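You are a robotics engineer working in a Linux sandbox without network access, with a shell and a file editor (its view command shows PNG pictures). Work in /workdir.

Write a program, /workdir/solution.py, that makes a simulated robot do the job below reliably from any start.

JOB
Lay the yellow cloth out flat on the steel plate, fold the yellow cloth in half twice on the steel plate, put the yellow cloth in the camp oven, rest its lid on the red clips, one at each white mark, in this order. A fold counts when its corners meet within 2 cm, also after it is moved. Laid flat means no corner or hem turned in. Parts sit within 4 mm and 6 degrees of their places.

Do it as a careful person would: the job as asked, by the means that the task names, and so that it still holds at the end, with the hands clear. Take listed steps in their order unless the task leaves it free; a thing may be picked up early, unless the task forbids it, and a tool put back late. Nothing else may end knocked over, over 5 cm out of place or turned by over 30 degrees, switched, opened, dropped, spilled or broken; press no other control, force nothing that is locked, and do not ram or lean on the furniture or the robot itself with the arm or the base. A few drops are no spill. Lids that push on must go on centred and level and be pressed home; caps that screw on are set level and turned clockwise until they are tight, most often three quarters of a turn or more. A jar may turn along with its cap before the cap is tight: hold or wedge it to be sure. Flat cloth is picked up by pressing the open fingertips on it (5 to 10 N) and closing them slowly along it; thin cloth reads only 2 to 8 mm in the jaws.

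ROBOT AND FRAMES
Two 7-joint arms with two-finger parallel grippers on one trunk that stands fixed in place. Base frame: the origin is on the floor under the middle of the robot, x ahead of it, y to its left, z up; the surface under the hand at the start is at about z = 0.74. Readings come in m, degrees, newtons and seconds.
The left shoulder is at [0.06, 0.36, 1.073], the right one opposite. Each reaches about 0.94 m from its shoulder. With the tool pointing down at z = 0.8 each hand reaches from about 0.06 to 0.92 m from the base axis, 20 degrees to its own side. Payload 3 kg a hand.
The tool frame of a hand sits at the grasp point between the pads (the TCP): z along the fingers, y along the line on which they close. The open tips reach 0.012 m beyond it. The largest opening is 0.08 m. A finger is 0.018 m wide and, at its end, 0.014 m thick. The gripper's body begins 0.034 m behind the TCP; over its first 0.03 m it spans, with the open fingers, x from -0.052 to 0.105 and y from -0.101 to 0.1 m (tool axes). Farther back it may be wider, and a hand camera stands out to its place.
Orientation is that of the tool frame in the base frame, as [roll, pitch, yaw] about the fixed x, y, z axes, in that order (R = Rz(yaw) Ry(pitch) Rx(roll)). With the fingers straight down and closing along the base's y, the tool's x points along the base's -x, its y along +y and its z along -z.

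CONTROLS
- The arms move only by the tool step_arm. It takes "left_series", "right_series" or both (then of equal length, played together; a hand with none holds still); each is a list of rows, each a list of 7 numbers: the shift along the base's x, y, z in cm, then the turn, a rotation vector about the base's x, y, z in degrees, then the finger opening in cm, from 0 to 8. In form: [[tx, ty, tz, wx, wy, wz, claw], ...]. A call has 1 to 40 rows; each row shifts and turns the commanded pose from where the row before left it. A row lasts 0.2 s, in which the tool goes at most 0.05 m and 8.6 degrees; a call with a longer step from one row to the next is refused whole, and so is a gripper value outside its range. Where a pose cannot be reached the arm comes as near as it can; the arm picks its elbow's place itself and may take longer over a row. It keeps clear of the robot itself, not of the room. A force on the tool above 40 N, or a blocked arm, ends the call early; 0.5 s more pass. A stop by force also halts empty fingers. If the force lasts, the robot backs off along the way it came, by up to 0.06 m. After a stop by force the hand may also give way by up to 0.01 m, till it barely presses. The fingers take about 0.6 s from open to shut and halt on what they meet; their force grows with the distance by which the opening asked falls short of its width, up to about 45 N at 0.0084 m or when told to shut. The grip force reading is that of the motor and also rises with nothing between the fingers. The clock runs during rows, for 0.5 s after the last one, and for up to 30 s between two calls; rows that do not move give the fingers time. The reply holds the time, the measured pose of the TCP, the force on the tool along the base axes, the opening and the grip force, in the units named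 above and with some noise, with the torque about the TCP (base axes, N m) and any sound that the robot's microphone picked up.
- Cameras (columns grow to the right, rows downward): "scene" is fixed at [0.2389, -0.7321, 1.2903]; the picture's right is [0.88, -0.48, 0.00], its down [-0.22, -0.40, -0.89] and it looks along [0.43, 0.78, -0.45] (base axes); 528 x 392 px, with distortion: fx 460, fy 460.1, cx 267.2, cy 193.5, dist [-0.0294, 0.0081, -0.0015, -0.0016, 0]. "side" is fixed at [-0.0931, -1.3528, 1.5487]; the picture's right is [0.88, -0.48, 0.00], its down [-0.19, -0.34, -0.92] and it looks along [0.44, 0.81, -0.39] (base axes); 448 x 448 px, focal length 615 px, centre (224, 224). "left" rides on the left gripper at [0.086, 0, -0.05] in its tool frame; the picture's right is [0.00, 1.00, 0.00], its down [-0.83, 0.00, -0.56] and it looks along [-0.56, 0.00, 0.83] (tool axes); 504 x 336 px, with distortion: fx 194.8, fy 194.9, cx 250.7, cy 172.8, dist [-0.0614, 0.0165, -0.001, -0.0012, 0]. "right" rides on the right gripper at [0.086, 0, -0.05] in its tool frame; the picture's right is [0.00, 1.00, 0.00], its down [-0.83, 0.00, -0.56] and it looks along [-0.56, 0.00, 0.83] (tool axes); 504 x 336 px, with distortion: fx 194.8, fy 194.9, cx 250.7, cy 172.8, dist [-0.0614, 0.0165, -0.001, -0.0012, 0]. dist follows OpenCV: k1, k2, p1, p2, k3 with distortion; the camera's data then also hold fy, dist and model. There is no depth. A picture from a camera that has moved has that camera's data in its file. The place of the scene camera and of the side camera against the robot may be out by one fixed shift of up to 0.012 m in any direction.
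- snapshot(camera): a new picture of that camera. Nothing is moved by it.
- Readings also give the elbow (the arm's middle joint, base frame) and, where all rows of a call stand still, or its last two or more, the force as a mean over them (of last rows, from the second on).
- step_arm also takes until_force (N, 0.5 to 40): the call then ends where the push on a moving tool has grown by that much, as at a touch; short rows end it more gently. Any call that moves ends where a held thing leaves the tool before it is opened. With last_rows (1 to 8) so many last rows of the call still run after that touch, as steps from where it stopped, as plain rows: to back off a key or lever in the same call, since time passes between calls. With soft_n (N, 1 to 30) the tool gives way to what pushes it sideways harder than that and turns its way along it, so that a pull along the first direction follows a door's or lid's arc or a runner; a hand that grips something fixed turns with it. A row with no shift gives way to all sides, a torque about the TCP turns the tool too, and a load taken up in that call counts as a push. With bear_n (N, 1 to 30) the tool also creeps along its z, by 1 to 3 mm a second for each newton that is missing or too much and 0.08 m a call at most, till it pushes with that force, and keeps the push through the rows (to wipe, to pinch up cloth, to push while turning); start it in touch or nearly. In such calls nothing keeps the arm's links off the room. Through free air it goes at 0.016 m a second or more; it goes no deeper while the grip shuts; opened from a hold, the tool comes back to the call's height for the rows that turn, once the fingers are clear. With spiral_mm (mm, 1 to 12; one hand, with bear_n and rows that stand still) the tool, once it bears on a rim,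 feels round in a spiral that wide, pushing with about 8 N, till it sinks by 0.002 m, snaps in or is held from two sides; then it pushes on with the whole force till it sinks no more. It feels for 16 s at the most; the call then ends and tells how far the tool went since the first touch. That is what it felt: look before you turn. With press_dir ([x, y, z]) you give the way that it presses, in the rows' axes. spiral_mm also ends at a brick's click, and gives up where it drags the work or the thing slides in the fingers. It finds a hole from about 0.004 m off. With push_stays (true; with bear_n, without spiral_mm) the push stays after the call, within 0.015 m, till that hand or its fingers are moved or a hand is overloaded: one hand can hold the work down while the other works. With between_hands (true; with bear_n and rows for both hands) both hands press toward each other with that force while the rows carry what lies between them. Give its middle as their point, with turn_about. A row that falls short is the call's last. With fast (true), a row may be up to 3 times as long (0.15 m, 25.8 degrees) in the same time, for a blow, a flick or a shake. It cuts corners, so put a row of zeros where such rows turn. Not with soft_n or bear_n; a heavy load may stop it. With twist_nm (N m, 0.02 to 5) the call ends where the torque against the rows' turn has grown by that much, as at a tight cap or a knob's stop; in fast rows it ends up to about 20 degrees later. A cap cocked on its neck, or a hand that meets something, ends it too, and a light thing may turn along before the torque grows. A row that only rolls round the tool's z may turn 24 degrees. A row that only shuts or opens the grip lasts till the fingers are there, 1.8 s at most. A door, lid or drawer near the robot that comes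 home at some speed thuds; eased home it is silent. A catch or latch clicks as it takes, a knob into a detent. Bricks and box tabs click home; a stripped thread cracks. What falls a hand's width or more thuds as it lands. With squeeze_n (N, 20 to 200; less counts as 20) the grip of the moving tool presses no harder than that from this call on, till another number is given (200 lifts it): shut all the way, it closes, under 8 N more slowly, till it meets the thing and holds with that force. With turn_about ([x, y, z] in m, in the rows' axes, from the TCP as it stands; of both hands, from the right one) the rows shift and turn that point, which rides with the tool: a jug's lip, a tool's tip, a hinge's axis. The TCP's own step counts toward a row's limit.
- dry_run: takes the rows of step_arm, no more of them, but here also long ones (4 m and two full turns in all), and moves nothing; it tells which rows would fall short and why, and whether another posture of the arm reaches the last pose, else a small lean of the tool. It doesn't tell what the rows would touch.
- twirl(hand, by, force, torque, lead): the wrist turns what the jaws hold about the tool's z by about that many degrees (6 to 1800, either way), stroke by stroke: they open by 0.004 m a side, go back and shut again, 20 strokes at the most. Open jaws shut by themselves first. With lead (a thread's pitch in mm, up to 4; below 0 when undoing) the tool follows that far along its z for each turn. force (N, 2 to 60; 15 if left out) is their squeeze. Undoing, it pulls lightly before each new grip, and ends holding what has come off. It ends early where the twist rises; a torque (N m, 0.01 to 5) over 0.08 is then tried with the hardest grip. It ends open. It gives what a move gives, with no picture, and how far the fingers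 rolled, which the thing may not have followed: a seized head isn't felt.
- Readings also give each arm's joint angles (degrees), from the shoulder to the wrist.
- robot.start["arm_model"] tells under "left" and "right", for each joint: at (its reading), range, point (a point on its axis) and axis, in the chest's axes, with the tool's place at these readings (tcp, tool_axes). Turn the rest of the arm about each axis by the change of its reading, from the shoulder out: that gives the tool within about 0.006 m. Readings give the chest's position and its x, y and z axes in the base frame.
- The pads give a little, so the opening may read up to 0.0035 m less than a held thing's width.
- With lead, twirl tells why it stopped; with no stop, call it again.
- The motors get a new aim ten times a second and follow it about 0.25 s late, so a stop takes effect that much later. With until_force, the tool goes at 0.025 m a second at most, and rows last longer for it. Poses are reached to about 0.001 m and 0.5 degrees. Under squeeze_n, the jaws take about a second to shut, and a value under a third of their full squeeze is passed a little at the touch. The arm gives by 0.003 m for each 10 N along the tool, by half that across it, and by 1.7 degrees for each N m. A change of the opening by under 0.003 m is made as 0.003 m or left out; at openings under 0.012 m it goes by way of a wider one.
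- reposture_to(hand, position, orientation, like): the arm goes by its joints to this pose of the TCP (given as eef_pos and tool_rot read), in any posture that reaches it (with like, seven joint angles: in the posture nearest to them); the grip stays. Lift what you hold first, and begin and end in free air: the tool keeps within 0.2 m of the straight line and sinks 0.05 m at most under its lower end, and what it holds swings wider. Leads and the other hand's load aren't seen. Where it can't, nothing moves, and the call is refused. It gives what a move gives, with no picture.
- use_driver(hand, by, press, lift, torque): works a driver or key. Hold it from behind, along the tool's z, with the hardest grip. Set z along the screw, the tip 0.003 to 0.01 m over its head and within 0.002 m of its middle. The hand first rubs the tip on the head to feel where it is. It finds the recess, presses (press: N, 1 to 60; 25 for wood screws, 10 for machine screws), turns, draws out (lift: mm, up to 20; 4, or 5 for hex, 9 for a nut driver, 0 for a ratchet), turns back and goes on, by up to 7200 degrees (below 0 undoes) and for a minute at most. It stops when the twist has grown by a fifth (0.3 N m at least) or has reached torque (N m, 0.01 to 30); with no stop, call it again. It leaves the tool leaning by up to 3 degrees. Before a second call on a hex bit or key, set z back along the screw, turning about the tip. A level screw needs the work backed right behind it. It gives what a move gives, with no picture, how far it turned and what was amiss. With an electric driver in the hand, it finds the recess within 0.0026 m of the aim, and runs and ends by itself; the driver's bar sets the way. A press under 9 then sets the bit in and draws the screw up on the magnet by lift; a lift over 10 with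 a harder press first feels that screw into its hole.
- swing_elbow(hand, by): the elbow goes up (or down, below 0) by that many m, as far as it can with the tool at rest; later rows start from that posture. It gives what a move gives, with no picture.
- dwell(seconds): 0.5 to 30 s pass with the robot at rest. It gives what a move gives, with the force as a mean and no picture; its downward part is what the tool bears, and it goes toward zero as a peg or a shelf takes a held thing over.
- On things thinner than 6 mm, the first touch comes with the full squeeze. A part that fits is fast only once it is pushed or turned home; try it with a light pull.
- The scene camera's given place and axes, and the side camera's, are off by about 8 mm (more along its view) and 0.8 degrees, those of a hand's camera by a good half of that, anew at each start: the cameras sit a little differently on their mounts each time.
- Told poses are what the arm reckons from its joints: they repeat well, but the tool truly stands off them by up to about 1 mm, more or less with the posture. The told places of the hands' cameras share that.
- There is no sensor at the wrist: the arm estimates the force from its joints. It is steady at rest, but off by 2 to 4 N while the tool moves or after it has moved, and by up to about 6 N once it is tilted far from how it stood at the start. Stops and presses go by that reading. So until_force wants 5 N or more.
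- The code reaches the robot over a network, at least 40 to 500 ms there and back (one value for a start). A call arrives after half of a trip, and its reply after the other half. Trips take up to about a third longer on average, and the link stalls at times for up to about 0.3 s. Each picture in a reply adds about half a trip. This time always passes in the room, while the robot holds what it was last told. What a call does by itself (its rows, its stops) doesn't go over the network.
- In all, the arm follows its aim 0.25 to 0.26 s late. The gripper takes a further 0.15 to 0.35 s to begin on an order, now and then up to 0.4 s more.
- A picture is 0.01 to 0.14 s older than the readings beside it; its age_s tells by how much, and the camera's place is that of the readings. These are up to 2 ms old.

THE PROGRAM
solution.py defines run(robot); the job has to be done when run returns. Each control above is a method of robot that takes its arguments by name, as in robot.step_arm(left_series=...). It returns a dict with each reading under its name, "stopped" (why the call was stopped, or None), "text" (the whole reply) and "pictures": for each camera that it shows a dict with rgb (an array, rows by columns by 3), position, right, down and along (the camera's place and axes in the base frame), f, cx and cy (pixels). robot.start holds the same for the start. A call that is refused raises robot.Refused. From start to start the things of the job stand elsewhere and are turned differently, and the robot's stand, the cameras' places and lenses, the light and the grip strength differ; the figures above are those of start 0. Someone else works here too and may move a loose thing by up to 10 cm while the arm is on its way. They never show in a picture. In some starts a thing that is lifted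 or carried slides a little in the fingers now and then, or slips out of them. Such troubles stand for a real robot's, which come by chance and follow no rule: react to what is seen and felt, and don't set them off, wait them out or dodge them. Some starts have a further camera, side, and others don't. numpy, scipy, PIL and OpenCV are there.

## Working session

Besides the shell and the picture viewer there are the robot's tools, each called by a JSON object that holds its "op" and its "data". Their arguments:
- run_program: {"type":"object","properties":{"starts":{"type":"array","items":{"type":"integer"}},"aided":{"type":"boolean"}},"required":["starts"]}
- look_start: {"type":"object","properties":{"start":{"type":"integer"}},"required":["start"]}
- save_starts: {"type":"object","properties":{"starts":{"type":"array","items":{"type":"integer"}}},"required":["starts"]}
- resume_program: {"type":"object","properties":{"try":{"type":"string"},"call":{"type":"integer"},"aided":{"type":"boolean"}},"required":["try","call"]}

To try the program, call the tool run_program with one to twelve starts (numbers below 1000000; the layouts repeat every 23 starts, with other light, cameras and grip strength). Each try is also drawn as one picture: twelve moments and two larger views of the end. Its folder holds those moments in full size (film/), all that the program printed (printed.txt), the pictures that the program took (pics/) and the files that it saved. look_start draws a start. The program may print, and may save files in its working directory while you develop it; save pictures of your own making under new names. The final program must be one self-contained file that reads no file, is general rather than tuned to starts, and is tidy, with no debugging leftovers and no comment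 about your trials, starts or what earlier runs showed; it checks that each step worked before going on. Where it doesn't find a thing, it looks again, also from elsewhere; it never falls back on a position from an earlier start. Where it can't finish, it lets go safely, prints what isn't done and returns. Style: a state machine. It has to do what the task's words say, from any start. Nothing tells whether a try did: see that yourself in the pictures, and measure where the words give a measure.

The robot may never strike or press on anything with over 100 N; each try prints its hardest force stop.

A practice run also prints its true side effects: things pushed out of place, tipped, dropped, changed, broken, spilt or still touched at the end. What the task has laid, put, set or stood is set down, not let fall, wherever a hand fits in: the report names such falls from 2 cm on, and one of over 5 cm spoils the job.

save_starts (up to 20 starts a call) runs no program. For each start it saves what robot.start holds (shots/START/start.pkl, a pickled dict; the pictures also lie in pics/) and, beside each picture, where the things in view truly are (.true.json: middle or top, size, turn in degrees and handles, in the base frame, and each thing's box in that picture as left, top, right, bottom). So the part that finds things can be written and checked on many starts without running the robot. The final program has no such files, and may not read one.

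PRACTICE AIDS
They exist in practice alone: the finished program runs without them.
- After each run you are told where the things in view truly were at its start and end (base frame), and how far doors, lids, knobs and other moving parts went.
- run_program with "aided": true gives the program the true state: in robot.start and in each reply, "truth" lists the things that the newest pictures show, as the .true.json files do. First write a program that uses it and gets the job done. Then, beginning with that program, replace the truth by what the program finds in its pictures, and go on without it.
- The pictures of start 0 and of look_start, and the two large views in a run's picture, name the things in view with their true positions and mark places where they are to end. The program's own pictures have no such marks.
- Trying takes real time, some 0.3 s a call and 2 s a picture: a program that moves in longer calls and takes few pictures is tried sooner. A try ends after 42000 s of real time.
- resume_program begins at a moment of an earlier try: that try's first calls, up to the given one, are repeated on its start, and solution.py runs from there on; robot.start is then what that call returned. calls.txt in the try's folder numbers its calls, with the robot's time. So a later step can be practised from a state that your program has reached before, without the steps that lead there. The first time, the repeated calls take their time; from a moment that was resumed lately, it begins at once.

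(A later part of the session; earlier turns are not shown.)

```bash
cd /workdir; ls runs | tail -15; ls runs/175_start406; ls runs/175_start406/pics | wc -l; tail -60 runs/175_start406/calls.txt | cut -c1-220
```

```text
172_start329
173_start329
174_start338
175_start400
175_start401
175_start402
175_start403
175_start404
175_start405
175_start406
175_start407
175_start408
175_start409
175_start410
175_start411
calls.txt
film
film.png
pics
printed.txt
solution.py
92
302 637.0 s step_arm
303 639.1 s step_arm
304 643.1 s step_arm
305 644.9 s step_arm
306 648.6 s reposture_to
307 649.7 s step_arm
308 651.0 s step_arm
309 651.4 s snapshot
310 653.6 s step_arm
311 657.8 s reposture_to
312 663.1 s reposture_to
313 665.1 s step_arm
314 667.5 s step_arm
315 667.9 s snapshot
316 670.4 s step_arm
317 670.8 s snapshot
318 674.7 s step_arm
319 675.1 s snapshot
320 679.4 s step_arm
321 679.8 s snapshot
322 686.1 s step_arm
323 688.5 s step_arm
324 688.9 s snapshot
325 691.8 s step_arm
326 692.1 s snapshot
327 696.2 s step_arm
328 696.6 s snapshot
329 700.7 s step_arm
330 701.1 s snapshot
331 707.2 s step_arm
332 710.6 s step_arm
333 712.0 s step_arm
334 716.9 s reposture_to
335 718.0 s step_arm
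336 720.1 s swing_elbow
337 721.2 s step_arm
338 722.5 s step_arm
339 722.9 s snapshot
340 725.5 s step_arm
341 727.7 s step_arm
342 734.8 s step_arm
343 736.0 s step_arm
344 738.1 s step_arm
345 739.6 s step_arm
346 741.7 s step_arm
347 744.0 s step_arm
348 745.7 s step_arm
349 747.8 s step_arm
350 749.5 s step_arm
351 750.9 s step_arm
352 753.5 s reposture_to
353 754.8 s step_arm
354 756.9 s step_arm
355 758.7 s step_arm
356 760.8 s step_arm
357 762.2 s step_arm
358 763.7 s step_arm
359 765.8 s step_arm
360 767.9 s step_arm
361 771.7 s step_arm
```

```bash
cd /workdir/dev; cat src/70_laundry.py
```

```text
# ---------------------------------------------------------------- handling the cloth

STRIP_HOME = (-0.113, 0.04)     # the place on the plate of the cloth folded once
STRIP_LANE = 0.015              # the v along which it is folded again
STRIP_END = 0.0155              # how far its end is to stand out over the table's edge for that
STACK_END = 0.025               # and that of the cloth folded twice, to be taken to the oven
HEM_SIDE = 0.025                # it is taken so far beside its middle, toward its four corners
NARROW = 0.15                   # closer together than this, both hands turn their cameras outward


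class Laundry:
    """What the hands do to the cloth. Places are given in the plate's axes u and v."""

    def __init__(self, arms, plate):
        self.arms, self.plate = arms, plate
        self.obstacles = []     # centre and radius of what the right hand has to keep clear of
        self.outward = False    # whether the right hand's camera points away from the left hand
        self.felt_z = plate.z   # the plate's height as last felt through the cloth
        self.side = 1           # 1 if the folded cloth's four corners lie on its left, -1 if on its right

    def spot(self, u, v, height):
        return at(self.plate.point(u, v), self.plate.z + height)

    def aside(self, hand):
        return Pose(self.spot(-0.2, -0.03 + 0.33 * SIDE[hand], 0.25))

    def pair(self, middle, spacing, yaw=0.0, pitch=0.0, roll=0.0, opening=None):
        """Both hands side by side across the heading yaw, their fingers closing along it; roll lowers the left one."""
        swing = tipped(yaw, pitch) @ tipped(yaw - 90, roll)
        across = swing @ at(unit(yaw + 90), 0) * spacing / 2
        if self.outward:
            lean = np.interp(spacing, (CLOSEST, 0.105, NARROW), (20, 13, 10))
            right = tool(yaw + 90, np.interp(spacing, (0.13, NARROW), (20, 10)))
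        else:
            lean = np.interp(spacing, (NARROW, 0.18), (15, 10))
            right = tool(yaw - 90, -lean)
        return {'left': Pose(middle + across, swing @ tool(yaw - 90, lean), opening),
                'right': Pose(middle - across, swing @ right, opening)}

    def see(self, around=None):
        """Look down on the cloth, by default on the plate."""
        around = self.plate.point(-0.02, 0.04) if around is None else around
        arm = around - [0.125, 0] - SHOULDER['left']
        place = SHOULDER['left'] + arm * np.clip(length(arm), 0.5, 0.78) / length(arm)
        self.arms.rise(HANDS, self.plate.z + 0.1)
        self.arms.move({'right': self.aside('right'), 'left': Pose(at(self.arms.tcp('left'), self.plate.z + 0.14))})
        self.arms.travel({'left': Pose(at(place, self.plate.z + 0.275), tool(-179, -34), 8)})
        self.arms.move({'left': Pose()}, {'left': Pose()})
        return Cloth(self.arms.look('left'), around, 0.28, self.plate)

    def approach(self, hand, pose):
        """Bring one hand to just over a pose, with the other one out of its way."""
        other = HANDS[hand == 'left']
        self.arms.move({other: self.aside(other)})
        self.arms.travel({hand: Pose(at(pose.place, self.plate.z + 0.14), pose.axes, pose.opening)})
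        self.arms.arrive({hand: Pose(at(pose.place, self.plate.z + 0.045), pose.axes)})

    def approach_pair(self, middle, spacing, yaw, opening):
        """Bring both hands to just over a pair of points; sharp angles are taken only low down, where the arms clear each other."""
        def way(height, spacing, yaw):
            return self.pair(at(middle, self.plate.z + height), spacing, yaw, opening=opening)

        mild = max(yaw, -45)
        start = way(0.22, spacing, mild)
        for hand, pose in start.items():
            pose.place = self.spot(-0.12, 0.02 + 0.17 * SIDE[hand], 0.22)
        self.arms.travel(start)
        self.arms.move(way(0.15, spacing + 0.04, mild), way(0.13, spacing, mild), way(0.11, spacing, yaw))
        self.arms.arrive(way(0.045, spacing, yaw))

    def press(self, hands, force):
        arms = self.arms
        high = {hand: Pose(at(arms.tcp(hand), self.plate.z + 0.018)) for hand in hands if arms.tcp(hand)[2] > self.plate.z + 0.02}
        if high:
            arms.move(high, step=0.02)
        arms.work(hands, [arms.opening[hands[0]]] * 7, bear_n=force)

    def pinch(self, hands, drift=None, force=7):
        """Press open fingers on the cloth and close them; with drift, the finger on that side stays where it is."""
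        arms, shift = self.arms, (0, 0, 0) if drift is None else at(drift * 0.0025, 0)
        self.press(hands, force)
        for _ in range(4):
            widest = 100 * max(arms.width(hand) for hand in hands)
            with suppress(Slipped):
                arms.work(hands, [*np.arange(widest - 0.5, 0.2, -0.5), 0], shift, bear_n=force)
                break
        arms.shut(hands, bear_n=force)
        self.check_hold(hands)

    def check_hold(self, hands):
        if not all(self.arms.holds(hand) for hand in hands):
            raise Slipped('the cloth is not in the fingers')

    def let_go(self, hands, shift):
        self.arms.work(hands, [1, 2, 3, 4, 5, 5], shift)

    def put_down(self):
        """Lower onto the plate whatever hangs from the hands, and open them."""
        arms, plate = self.arms, self.plate
        hands = [hand for hand in HANDS if arms.holds(hand)]
        if hands:
            middle = np.mean([arms.tcp(hand) for hand in hands], 0)
            if middle[2] > plate.z + 0.04 or plate.local(middle)[0] < plate.brink + 0.02:
                v = 0.04 if 'left' in hands else -0.03
                path = (at(middle, max(middle[2], plate.z + 0.24)), self.spot(-0.15, v, 0.26), self.spot(-0.075, v, 0.06))
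                with suppress(Trouble):
                    for hand in set(HANDS) - set(hands):
                        arms.move({hand: Pose(arms.tcp(hand) + 0.04 * UP, opening=4)}, {hand: self.aside(hand)})
                for point in path:
                    shift = point - np.mean([arms.tcp(hand) for hand in hands], 0)
                    with suppress(Trouble):
                        arms.move({hand: Pose(arms.tcp(hand) + shift) for hand in hands}, step=0.03)
        with suppress(Trouble):
            self.let_go(HANDS, (0, 0, 0.003))

    def slide(self, grip, goal, turn):
        """Press the left hand's open fingers on the cloth at grip, carry that point to goal and turn it."""
        start = min(-15, 45 - abs(turn) / 2) - turn / 2
        self.approach('left', Pose(grip, tool(start), 8))
        self.press(('left',), 6)
        goal = at(goal, self.arms.tcp('left')[2])
        self.felt_z = goal[2] - TIP - 0.001
        self.arms.move({'left': Pose(goal, tool(start + np.clip(turn, -60, 60)))}, {'left': Pose(goal, tool(start + turn))},
                       step=0.008, turn=4, bear_n=6)

    def corner_heights(self, box):
        """How high each corner stands, from how its outline shifts between two views to either side of this one."""
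        arms, middle, aside, tips = self.arms, self.arms.tcp('left'), 0.13, []
        for side in (1, -1):
            arms.move({'left': Pose(middle + at(side * aside * unit(self.plate.yaw + 90), 0))}, {'left': Pose()}, {'left': Pose()})
            view = arms.look('left')
            outline = Cloth(view, box.centre, 0.2, self.plate).outline
            tips.append([((outline - box.centre) @ box.diagonal(k)).max() for k in range(4)])
        return np.subtract(*tips) * (-1, -1, 1, 1) * (view.place[2] - self.plate.z) / (np.sqrt(2) * aside)

    def iron(self, corner, outward):
        """Brush a raised corner outward with the shut left fingers, just clear of the cloth, and press it down."""
        arms, arm = self.arms, corner - SHOULDER['left']
        yaw = heading(arm) + (90 if heading(arm) > -12 and length(arm) > 0.72 else -90)
        axes = tipped(heading(arm), np.interp(length(arm), (0.77, 0.85), (0, 18))) @ tool(yaw)

        def tips(inside):
            return corner - inside * outward - TIP * axes[:2, 2]

        self.approach('left', Pose(tips(0.06), axes, 0))
        self.press(('left',), 4)
        clear = arms.tcp('left')[2] + 0.004
        arms.move({'left': Pose(at(arms.tcp('left'), clear))}, {'left': Pose(at(tips(0.014), clear))}, step=0.008)
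        with suppress(Unreachable):
            arms.work(('left',), [0] * 5, bear_n=8)

    def hang_by_one(self, place, inward):
        """Pick the cloth up at one point and draw it onto the plate over the table's edge."""
        arms, edge, lane = self.arms, self.plate.brink, 0.065
        arm = place - SHOULDER['left']
        if length(arm) < PLUMB_REACH:
            yaw = -63 + wrap(heading(inward) + 90 + 63, 180)
            side = np.sign(unit(yaw - 90) @ inward)
            self.approach('left', Pose(place, tool(yaw), 4))
            self.pinch(('left',), inward)
        else:
            side = 1
            self.approach('left', Pose(place, tool(heading(arm), 30), 4))
            self.pinch(('left',))
        axes, v = tool(self.plate.yaw - 90 * side), self.plate.local(place)[1]
        arms.move({'left': Pose(at(arms.tcp('left'), self.plate.z + 0.16))},
                  {'left': Pose(self.spot(edge + 0.06, 0.85 * v, 0.34))},
                  {'left': Pose(self.spot(edge + 0.06, 0.35 * v + 0.65 * lane, 0.34), axes)}, step=0.04)
        arms.work(('left',), [0] * 2)
        if arms.width('left') < 0.0015:
            raise Slipped('too little of the cloth is in the fingers')
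        out = -0.08 if arms.width('left') < 0.0042 else 0.045     # a thick bunch may slip: it stays over the table
        arms.move(*[{'left': Pose(self.spot(edge + u, lane, height))}
                    for u, height in ((out, 0.33), (out, 0.26), (out + 0.03, 0.16), (out + 0.13, 0.1), (0.23, 0.05))],
                  {'left': Pose(self.spot(edge + 0.31, lane, 0.035), tipped(self.plate.yaw, 15) @ axes)}, step=0.035)
        self.let_go(('left',), (0, 0, 0.003))

    def turns_outward(self, grips):
        return grips.spacing < NARROW or wrap(grips.yaw - self.plate.yaw) < -8

    def can_take(self, grips, spare=0.0):
        """Whether both hands get at these grips on the plate, with so much to spare."""
        yaw, outward = wrap(grips.yaw - self.plate.yaw), self.turns_outward(grips)
        left, right = grips.points
        bulk = [right + (0.12 if outward else 0.04) * unit(grips.yaw - 90), right + 0.09 * unit(grips.yaw)]
        room = all(length(point - centre) > radius + spare for point in bulk for centre, radius in self.obstacles)
        reach = all(length(point - SHOULDER[hand]) < PLUMB_REACH - 0.01 - spare for hand, point in zip(HANDS, grips.points))
        on_plate = all(u > 0.018 + spare - self.plate.half[0] and abs(v) < self.plate.half[1] - 0.018 - spare
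                       for u, v in self.plate.local([left, right]))
        return room and reach and on_plate and -65 + 400 * spare < yaw < (5 if outward else 25) - 400 * spare

    def way_to_take(self, cloth, grips):
        """The least shift and turn of the cloth about its middle after which the grips can be taken; None if there is none."""
        def cost(move):
            return np.hypot(*move[:2]) + 0.0012 * abs(move[2])

        steps = np.arange(-0.12, 0.121, 0.015)
        for u, v, turn in sorted(product(steps, steps, range(-60, 61, 6)), key=cost):
            shift = self.plate.point(u, v) - self.plate.centre
            if self.can_take(grips.moved(cloth.centre, shift, turn), 0.014):
                return shift, turn
        return None

    def take_hem(self, grips):
        """Pinch a hem with both hands, lift it and pull it taut; returns the hands' spacing."""
        arms = self.arms
        self.outward = self.turns_outward(grips)
        self.approach_pair(grips.middle, grips.spacing, grips.yaw, 4)
        self.pinch(HANDS, unit(grips.yaw))
        middle = (arms.tcp('left') + arms.tcp('right')) / 2
        spacing = grips.spacing + 0.002
        high = self.spot(-0.14, 0.04, 0.22)
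        arms.move(self.pair(at(middle, self.plate.z + 0.08), spacing, grips.yaw), self.pair(high, spacing, self.plate.yaw), step=0.03)
        widest = CLOTH - np.maximum(grips.margins, 0.035).sum()
        if widest > spacing + 0.005:
            arms.move(self.pair(high, widest, self.plate.yaw), step=0.002, until_force=5)
            spacing = length(arms.tcp('left') - arms.tcp('right')) - 0.003
        self.check_hold(HANDS)
        return spacing

    def lane(self, overhang, spacing):
        """The v along which to carry a hem, so that the cloth lands on the plate and the right hand has room."""
        return max(0.02 - overhang, spacing / 2 - (0.005 if self.outward else 0.09))

    def draw_over_edge(self, spacing, overhang):
        """Hang the cloth beyond the table's edge and draw it onto the plate; its far hem comes to lie nearest."""
        def way(u, height, pitch=0, roll=0, yaw=0):
            return self.pair(self.spot(self.plate.brink + u, v, height), spacing, self.plate.yaw + yaw, pitch, roll)

        v, roll = self.lane(overhang, spacing), np.clip(200 * overhang, -15, 15)
        self.arms.move(way(0.05, 0.28, 0, roll), way(-0.05, 0.29, 0, roll), way(-0.06, 0.18, 0, roll), step=0.04)
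        self.check_hold(HANDS)
        self.arms.move(way(0.01, 0.13, 0, roll), way(0.14, 0.08, 5, roll / 2), way(0.21, 0.05, 15, 0, -4),
                       way(0.25, 0.034, 25, 0, -8), step=0.03)
        self.let_go(HANDS, (0, 0, 0.002))

    def lay_out(self, spacing, overhang):
        """Lift the cloth by its hem over the far side of the plate and lay it down toward the robot."""
        def way(u, height, pitch=0):
            return self.pair(self.spot(u, v, height), spacing, self.plate.yaw, pitch)

        arms, v = self.arms, self.lane(overhang, spacing)
        arms.move(way(-0.04, 0.25, 15), way(0.04, 0.275, 35), way(0.085, 0.27, 45), step=0.04)
        arms.move(way(0.1, 0.26, 50), step=0.007)
        arms.work(HANDS, [0] * 3)
        self.check_hold(HANDS)
        arms.move(way(0.095, 0.245, 50), way(0.035, 0.21, 35), step=0.02)
        arms.move(way(-0.045, 0.13, 15), way(-0.115, 0.06), way(-0.142, 0.04), way(-0.145, 0.019), step=0.03)
        arms.work(HANDS, [0] * 2, bear_n=3)
        arms.work(HANDS, np.arange(0.7, 4.8, 0.5), at(-0.0027 * unit(self.plate.yaw), 0), bear_n=3)

    def fold_square(self, box):
        """Lift the flat cloth by the line that halves it, and draw the two hanging halves onto the plate over the table's edge."""
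        def way(u, height, pitch=0):
            return self.pair(self.spot(u, STRIP_HOME[1], height), spacing, self.plate.yaw, pitch)

        arms, spacing, middle = self.arms, 0.2, box.centre
        edge, crease = self.plate.brink, STRIP_HOME[0] + CLOTH / 4 - 0.0175
        self.outward = False
        self.approach_pair(middle, spacing, box.yaw, 3.8)
        self.pinch(HANDS)
        arms.move(self.pair(at(middle, self.plate.z + 0.11), spacing, box.yaw), way(STRIP_HOME[0], 0.17), step=0.02)
        self.check_hold(HANDS)
        arms.move(way(edge - 0.055, 0.165), way(edge - 0.055, 0.06), step=0.025)
        arms.move(way(edge + 0.03, 0.05), way(crease - 0.022, 0.04, 5), way(crease, 0.026, 5), step=0.02)
        arms.work(HANDS, [1, 2, 3, 3])
        arms.move(way(crease + 0.028, 0.028, 5), way(crease + 0.028, 0.05, 5), step=0.012)

    def end_pair(self, u, v, height, pitch, opening=0, turn=0):
        """Both hands at the strip's end, given by the tips of their nearer fingers; u counts from the table's edge."""
        yaw = self.plate.yaw + turn
        swing, across = tipped(yaw, pitch), at(0.053 * unit(yaw + 90), 0)
        tips = at(self.plate.point(self.plate.brink + u, v - 0.002 * self.side), self.felt_z + height)
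        middle = tips + swing @ at(opening / 200 * unit(yaw), TIP)
        return {hand: Pose(middle + SIDE[hand] * across, swing @ tool(yaw - 90 * SIDE[hand], 15), opening) for hand in HANDS}

    def take_end(self, overhang, v, turn):
        """Raise the end of the strip that stands out over the table's edge with the nearer fingers, and take it by its faces."""
        def way(u, height, pitch=26, opening=8):
            return self.end_pair(u, v, height, pitch, opening, turn)

        arms, u = self.arms, min(0.006 - overhang, -0.005)
        start = way(0, 0, 0)
        for hand, pose in start.items():
            pose.place = self.spot(-0.12, 0.02 + 0.17 * SIDE[hand], 0.22)
        arms.travel(start)
        arms.move(way(0.05, 0.15, 0), way(0, 0.08, 10), way(-0.03, 0.03), way(-0.03, -0.026), step=0.025, turn=5)
        arms.arrive(way(u, -0.026), step=0.008)
        arms.move(way(u, 0.011), way(u, 0.011), step=0.003)
        with suppress(Slipped):
            arms.move(way(u, 0.012, opening=0), step=0.002)
        arms.shut(HANDS)
        PIC(self, 'pinch')
        if not all(0.0019 < arms.width(hand) < 0.0031 for hand in HANDS):
            arms.move(way(u, 0.012, opening=3), way(-0.03, 0.012, opening=4), way(-0.02, 0.07, 10, 4), step=0.005)
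            raise Trouble('the fingers do not hold just the two layers')

    def free_end(self, v):
        """How far from the table's edge the free end of the held strip lies, and the v of its middle."""
        ends, sides = [], []
        for hand in HANDS:
            cloth = Cloth(self.arms.look(hand), self.plate.point(self.plate.brink + 0.08, v), 0.11, self.plate, self.plate.z + 0.001)
            ahead, aside = ((self.plate.local(cloth.outline) - (self.plate.brink, v)) * (1, SIDE[hand])).T
            own = (0.015 < aside) & (aside < 0.05)
            ends.append(np.median(ahead[own & (ahead < ahead[own].min() + 0.01)]) + BLUR)
            sides.append(SIDE[hand] * np.median(aside[(aside > 0.03) & (np.abs(ahead - ends[-1] - 0.025) < 0.012)]))
        LOGEND(self, v, ends, sides)
        return np.mean(ends), v + np.mean(sides) + 0.0025 * self.side

    def fold_strip(self, v):
        """Hang the strip from its held end, draw its free end onto the plate, and lay the held end back on that."""
        def way(u, height, pitch=0, opening=0):
            return self.end_pair(u, v, height, pitch, opening)

        arms = self.arms
        arms.move(way(0.01, 0.07, 20), way(0.03, 0.16, 10), way(0.02, 0.27, 5), step=0.02, turn=5)
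        self.check_hold(HANDS)
        arms.move(way(-0.055, 0.28), way(-0.055, 0.2), way(0.02, 0.15), way(0.1, 0.135), way(0.207, 0.135),
                  way(0.175, 0.128, 8), way(0.14, 0.105, 16), way(0.14, 0.105, 16), step=0.02, turn=5)
        self.check_hold(HANDS)
        end, v = self.free_end(v)
        arms.move(way(end + 0.053, 0.064, 24), step=0.012)
        arms.move(way(end + 0.019, 0.034, 26), way(end + 0.019, 0.034, 26), step=0.008)     # from lower, it would drag the free end
        arms.arrive(way(end + 0.015, 0.016, 26), step=0.008)
        PIC(self, 'placed')
        arms.move(*[way(end + u, 0.016, 26, opening) for u, opening in ((0.012, 1), (0.006, 2), (-0.004, 3))], step=0.002)
        arms.move(way(end - 0.012, 0.06, 15, 3), step=0.012)

    def take_overhang(self, v):
        """Take all layers by their faces where they stand out over the table's edge, and lift the cloth."""
        def tips(u, height, tilt, opening=None):
            axes = tipped(self.plate.yaw, tilt) @ tool(self.plate.yaw + 90)
            return {'right': Pose(self.spot(self.plate.brink + u, v + self.side * HEM_SIDE, height) - TIP * axes[:, 2], axes, opening)}

        arms = self.arms
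        arms.move({'left': self.aside('left')})
        arms.travel(tips(0.02, 0.15, 0, 7))
        arms.move(tips(-0.02, 0.07, 50), tips(-0.035, 0.003, 50), step=0.03)
        arms.arrive(tips(0.012, 0.001, 50), step=0.012)
        with suppress(Slipped):
            arms.move(tips(-0.003, 0.005, 50, 0), step=0.002)
        arms.shut(('right',))
        if arms.width('right') < 0.002:
            raise Slipped('not all layers of the cloth are in the fingers')
        arms.move(tips(0.02, 0.065, 38), tips(0.06, 0.13, 15), tips(0.09, 0.18, 0), step=0.015, turn=5)
        self.check_hold(('right',))

    def lay_in(self, oven):
        """Draw the hanging cloth over the rim and onto the oven's floor."""
        arms, across = self.arms, heading(oven.centre - SHOULDER['right']) - 78

        def way(ahead, height):
            place = oven.centre + ahead * unit(across) + self.side * HEM_SIDE * unit(across - 90)
            return {'right': Pose(at(place, self.plate.z + RIM_TOP + height), tool(across + 270))}

        arms.move(way(-0.19, 0.1), way(-0.18, 0.075), step=0.015, turn=5)
        self.check_hold(('right',))
        arms.move(way(-0.11, 0.05), way(-0.04, 0.003), way(-0.005, -0.02), way(0.033, -0.026), step=0.012)
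        arms.work(('right',), [1, 2, 3, 4, 4])
        arms.rise(('right',), self.plate.z + RIM_TOP + 0.1)

    def take_out(self, oven):
        """Pinch the cloth in the middle of the oven and put it back on the plate."""
        arms, axes = self.arms, tool(180, -15)

        def tips(height):
            return {'right': Pose(at(oven.centre, self.plate.z + OVEN_FLOOR + height) - TIP * axes[:, 2], axes, 4)}

        arms.travel(tips(0.13))
        arms.move(tips(0.012), step=0.005, until_force=10)
        arms.work(('right',), [4] * 5, bear_n=7)
        with suppress(Slipped):
            arms.work(('right',), np.arange(3.5, -0.1, -0.5), bear_n=7)
        arms.shut(('right',), bear_n=7)
        arms.rise(('right',), self.plate.z + RIM_TOP + 0.2)
        self.put_down()
```

View /workdir/runs/175_start406/film.png

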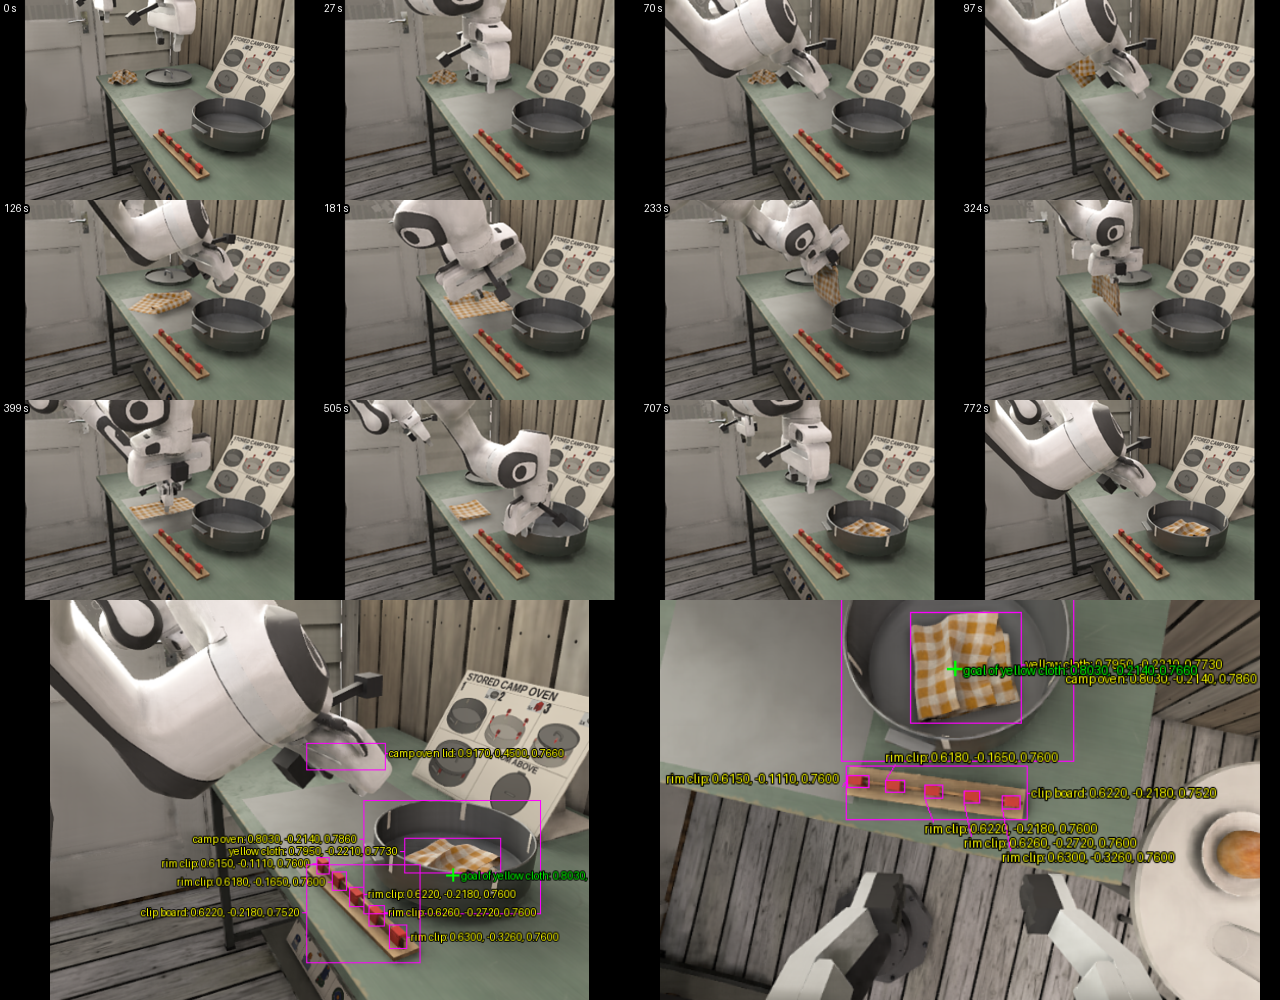

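```bash
cd /workdir/dev; cat t_stack.py; for s in 403 406 407 408; do ls ../runs/175_start$s/pics | grep png | tr '\n' ' ' | cut -c1-2500; echo; echo; done
```

```text
import re,glob,sys,numpy as np
def f(v): return '('+' '.join('%2.0f'%x for x in v)+')'
def pts(s): return np.array([[float(x) for x in p.split()] for p in re.findall(r'\(([^)]*)\)',s)])
for fn in sorted(sum([glob.glob('/workdir/runs/%s_start*/log.txt'%r) for r in sys.argv[1:]],[])):
    txt=open(fn).read().replace(',\n ',', '); last=None; armed=False; out=''
    for l in txt.split('\n'):
        if l.startswith('look'):
            last=l
            if ' fold_again ' in l: armed=True
        elif l.startswith('Box') and (armed or 'check_stowed' in last) and '(' in last:
            armed=False
            B=[np.array(eval(x),float)*1000 for x in re.findall(r'array\((\[[^\]]*\])',l)]
            T=pts(last); D=np.linalg.norm(T[:,None]-T[None],axis=2)
            out+='%s %2.0f z%2.0f %s%s%s | '%('OV' if 'check_stowed' in last else 'PL',D.max(),1000*float(last.split()[-1])-741-26*('check_stowed' in last),f(B[1]),f(B[2]),f(B[3]))
    print(fn[14:17],fn[23:26],out)
000_left.png 000_right.png 000_scene.png 000_side.png 003_right.png 006_right.png 008_right.png 011_right.png 015_left.png 018_left.png 020_left.png 023_left.png 035_right.png 037_right.png 045_left.png 072_left.png 099_left.png 1013_left.png 1031_left.png 1051_left.png 1072_left.png 1087_left.png 1109_left.png 1125_left.png 1140_left.png 1166_left.png 1172_left.png 117_left.png 1187_left.png 1190_left.png 1192_left.png 1208_left.png 1210_left.png 1212_left.png 1234_left.png 1240_left.png 1264_left.png 1284_left.png 1304_left.png 1320_left.png 1340_left.png 1357_left.png 1377_left.png 1401_left.png 1421_left.png 1436_left.png 1459_left.png 146_left.png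 1479_left.png 1494_left.png 1510_left.png 152_left.png 1533_left.png 1559_left.png 1565_left.png 1580_left.png 1582_left.png 1584_left.png 1611_left.png 1613_left.png 1615_left.png 1637_left.png 1652_left.png 1667_left.png 1679_left.png 1680_right.png 1693_left.png 169_left.png 1701_right.png 1713_left.png 1721_right.png 1723_right.png 1739_right.png 1745_left.png 1760_left.png 1768_right.png 1789_right.png 1791_right.png 1798_right.png 1800_right.png 1807_right.png 1816_right.png 1823_right.png 1830_right.png 1832_right.png 1840_right.png 1846_right.png 1853_right.png 1860_right.png 1862_right.png 186_left.png 1871_right.png 1881_right.png 1888_right.png 1895_right.png 1897_right.png 1908_right.png 1917_right.png 1924_right.png 1931_right.png 1933_right.png 1940_right.png 1946_right.png 1953_right.png 1959_left.png 1961_left.png 1970_left.png 1992_right.png 1997_right.png 2017_right.png 203_left.png 219_left.png 235_left.png 258_left.png 274_left.png 293_left.png 315_left.png 336_left.png 352_left.png 368_left.png 387_left.png 414_left.png 430_left.png 451_left.png 472_left.png 488_left.png 510_left.png 531_left.png 552_left.png 573_left.png 589_left.png 609_left.png 625_left.png 646_left.png 666_left.png 687_left.png 702_left.png 718_left.png 744_left.png 751_left.png 766_left.png 793_left.png 808_left.png 810_left.png 812_left.png 848_left.png 850_left.png 852_left.png 875_left.png 896_left.png 911_left.png 934_left.png 949_left.png 972_left.png 993_left.png 


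000_left.png 000_right.png 000_scene.png 000_side.png 003_right.png 006_right.png 008_right.png 011_right.png 015_left.png 018_left.png 020_left.png 023_left.png 035_right.png 038_right.png 045_left.png 072_left.png 100_left.png 117_left.png 147_left.png 154_left.png 170_left.png 173_left.png 175_left.png 200_left.png 206_left.png 223_left.png 239_left.png 253_left.png 254_right.png 266_left.png 275_right.png 292_right.png 298_left.png 314_left.png 318_right.png 339_right.png 355_left.png 362_right.png 364_right.png 366_right.png 368_right.png 371_left.png 373_left.png 375_left.png 377_left.png 387_right.png 


000_left.png 000_right.png 000_scene.png 000_side.png 003_right.png 006_right.png 008_right.png 011_right.png 015_left.png 017_left.png 020_left.png 022_left.png 033_right.png 036_right.png 044_left.png 071_left.png 098_left.png 105_left.png 122_left.png 152_left.png 158_left.png 175_left.png 177_left.png 179_left.png 204_left.png 232_left.png 238_left.png 255_left.png 271_left.png 297_left.png 313_left.png 316_left.png 318_left.png 342_left.png 358_left.png 374_left.png 387_left.png 388_right.png 400_left.png 408_right.png 425_right.png 431_left.png 447_left.png 450_right.png 471_right.png 473_right.png 480_right.png 483_right.png 490_right.png 498_right.png 505_right.png 512_right.png 514_right.png 523_right.png 531_right.png 538_right.png 545_right.png 547_right.png 558_right.png 566_right.png 573_right.png 580_right.png 582_right.png 593_right.png 599_right.png 606_right.png 613_right.png 615_right.png 623_right.png 630_right.png 637_right.png 643_left.png 645_left.png 658_left.png 682_right.png 687_right.png 708_right.png 


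000_left.png 000_right.png 000_scene.png 000_side.png 003_right.png 005_right.png 008_right.png 011_right.png 015_left.png 017_left.png 020_left.png 022_left.png 033_right.png 036_right.png 043_left.png 068_left.png 086_left.png 1011_left.png 1013_left.png 1015_left.png 1040_left.png 1047_left.png 1062_left.png 1064_left.png 1066_left.png 1091_left.png 1107_left.png 1109_left.png 1111_left.png 112_left.png 1132_left.png 1157_left.png 1163_left.png 1179_left.png 1181_left.png 1183_left.png 1205_left.png 1220_left.png 1236_left.png 1248_left.png 1249_right.png 1261_left.png 1276_left.png 1284_right.png 1305_right.png 1307_right.png 1314_right.png 1316_right.png 1325_right.png 1341_right.png 1348_right.png 1355_right.png 1357_right.png 1365_right.png 1372_right.png 1380_right.png 1387_right.png 1389_right.png 1396_right.png 1402_right.png 1409_right.png 1416_right.png 1418_right.png 1425_right.png 1431_right.png 1439_right.png 143_left.png 1446_right.png 1448_right.png 1455_right.png 1463_right.png 1470_right.png 1476_left.png 1478_left.png 1485_left.png 1487_left.png 1489_left.png 1494_left.png 1496_left.png 1498_left.png 1505_left.png 1507_left.png 1514_left.png 1519_left.png 1521_left.png 1528_right.png 1530_right.png 1537_right.png 1544_right.png 1546_right.png 1551_right.png 1553_right.png 1555_right.png 1563_right.png 1570_right.png 1572_right.png 1577_right.png 1579_right.png 1588_right.png 1594_left.png 1596_left.png 159_left.png 1609_left.png 1632_right.png 1637_right.png 1664_right.png 1672_left.png 1681_right.png 1686_right.png 1707_right.png 1715_left.png 1724_right.png 1729_right.png 1747_right.png 1755_left.png 1764_right.png 1769_right.png 1789_right.png 189_left.png 195_left.png 212_left.png 214_left.png 216_left.png 240_left.png 256_left.png 273_left.png 286_left.png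 287_right.png 300_left.png 308_right.png 325_right.png 331_left.png 347_left.png 350_right.png 372_right.png 394_left.png 415_left.png 443_left.png 458_left.png 474_left.png 496_left.png 511_left.png 538_left.png 554_left.png 556_left.png 558_left.png 581_left.png 587_left.png 613_left.png 619_left.png 635_left.png 656_left.png 682_left.png 688_left.png 704_left.png 706_left.png 708_left.png 731_left.png 747_left.png 773_left.png 779_left.png 799_left.png 815_left.png 830_left.png 853_left.png 868_left.png 895_left.png 910_left.png 925_left.png 948_left.png 963_left.png 990_left.png 996_left.png 
```

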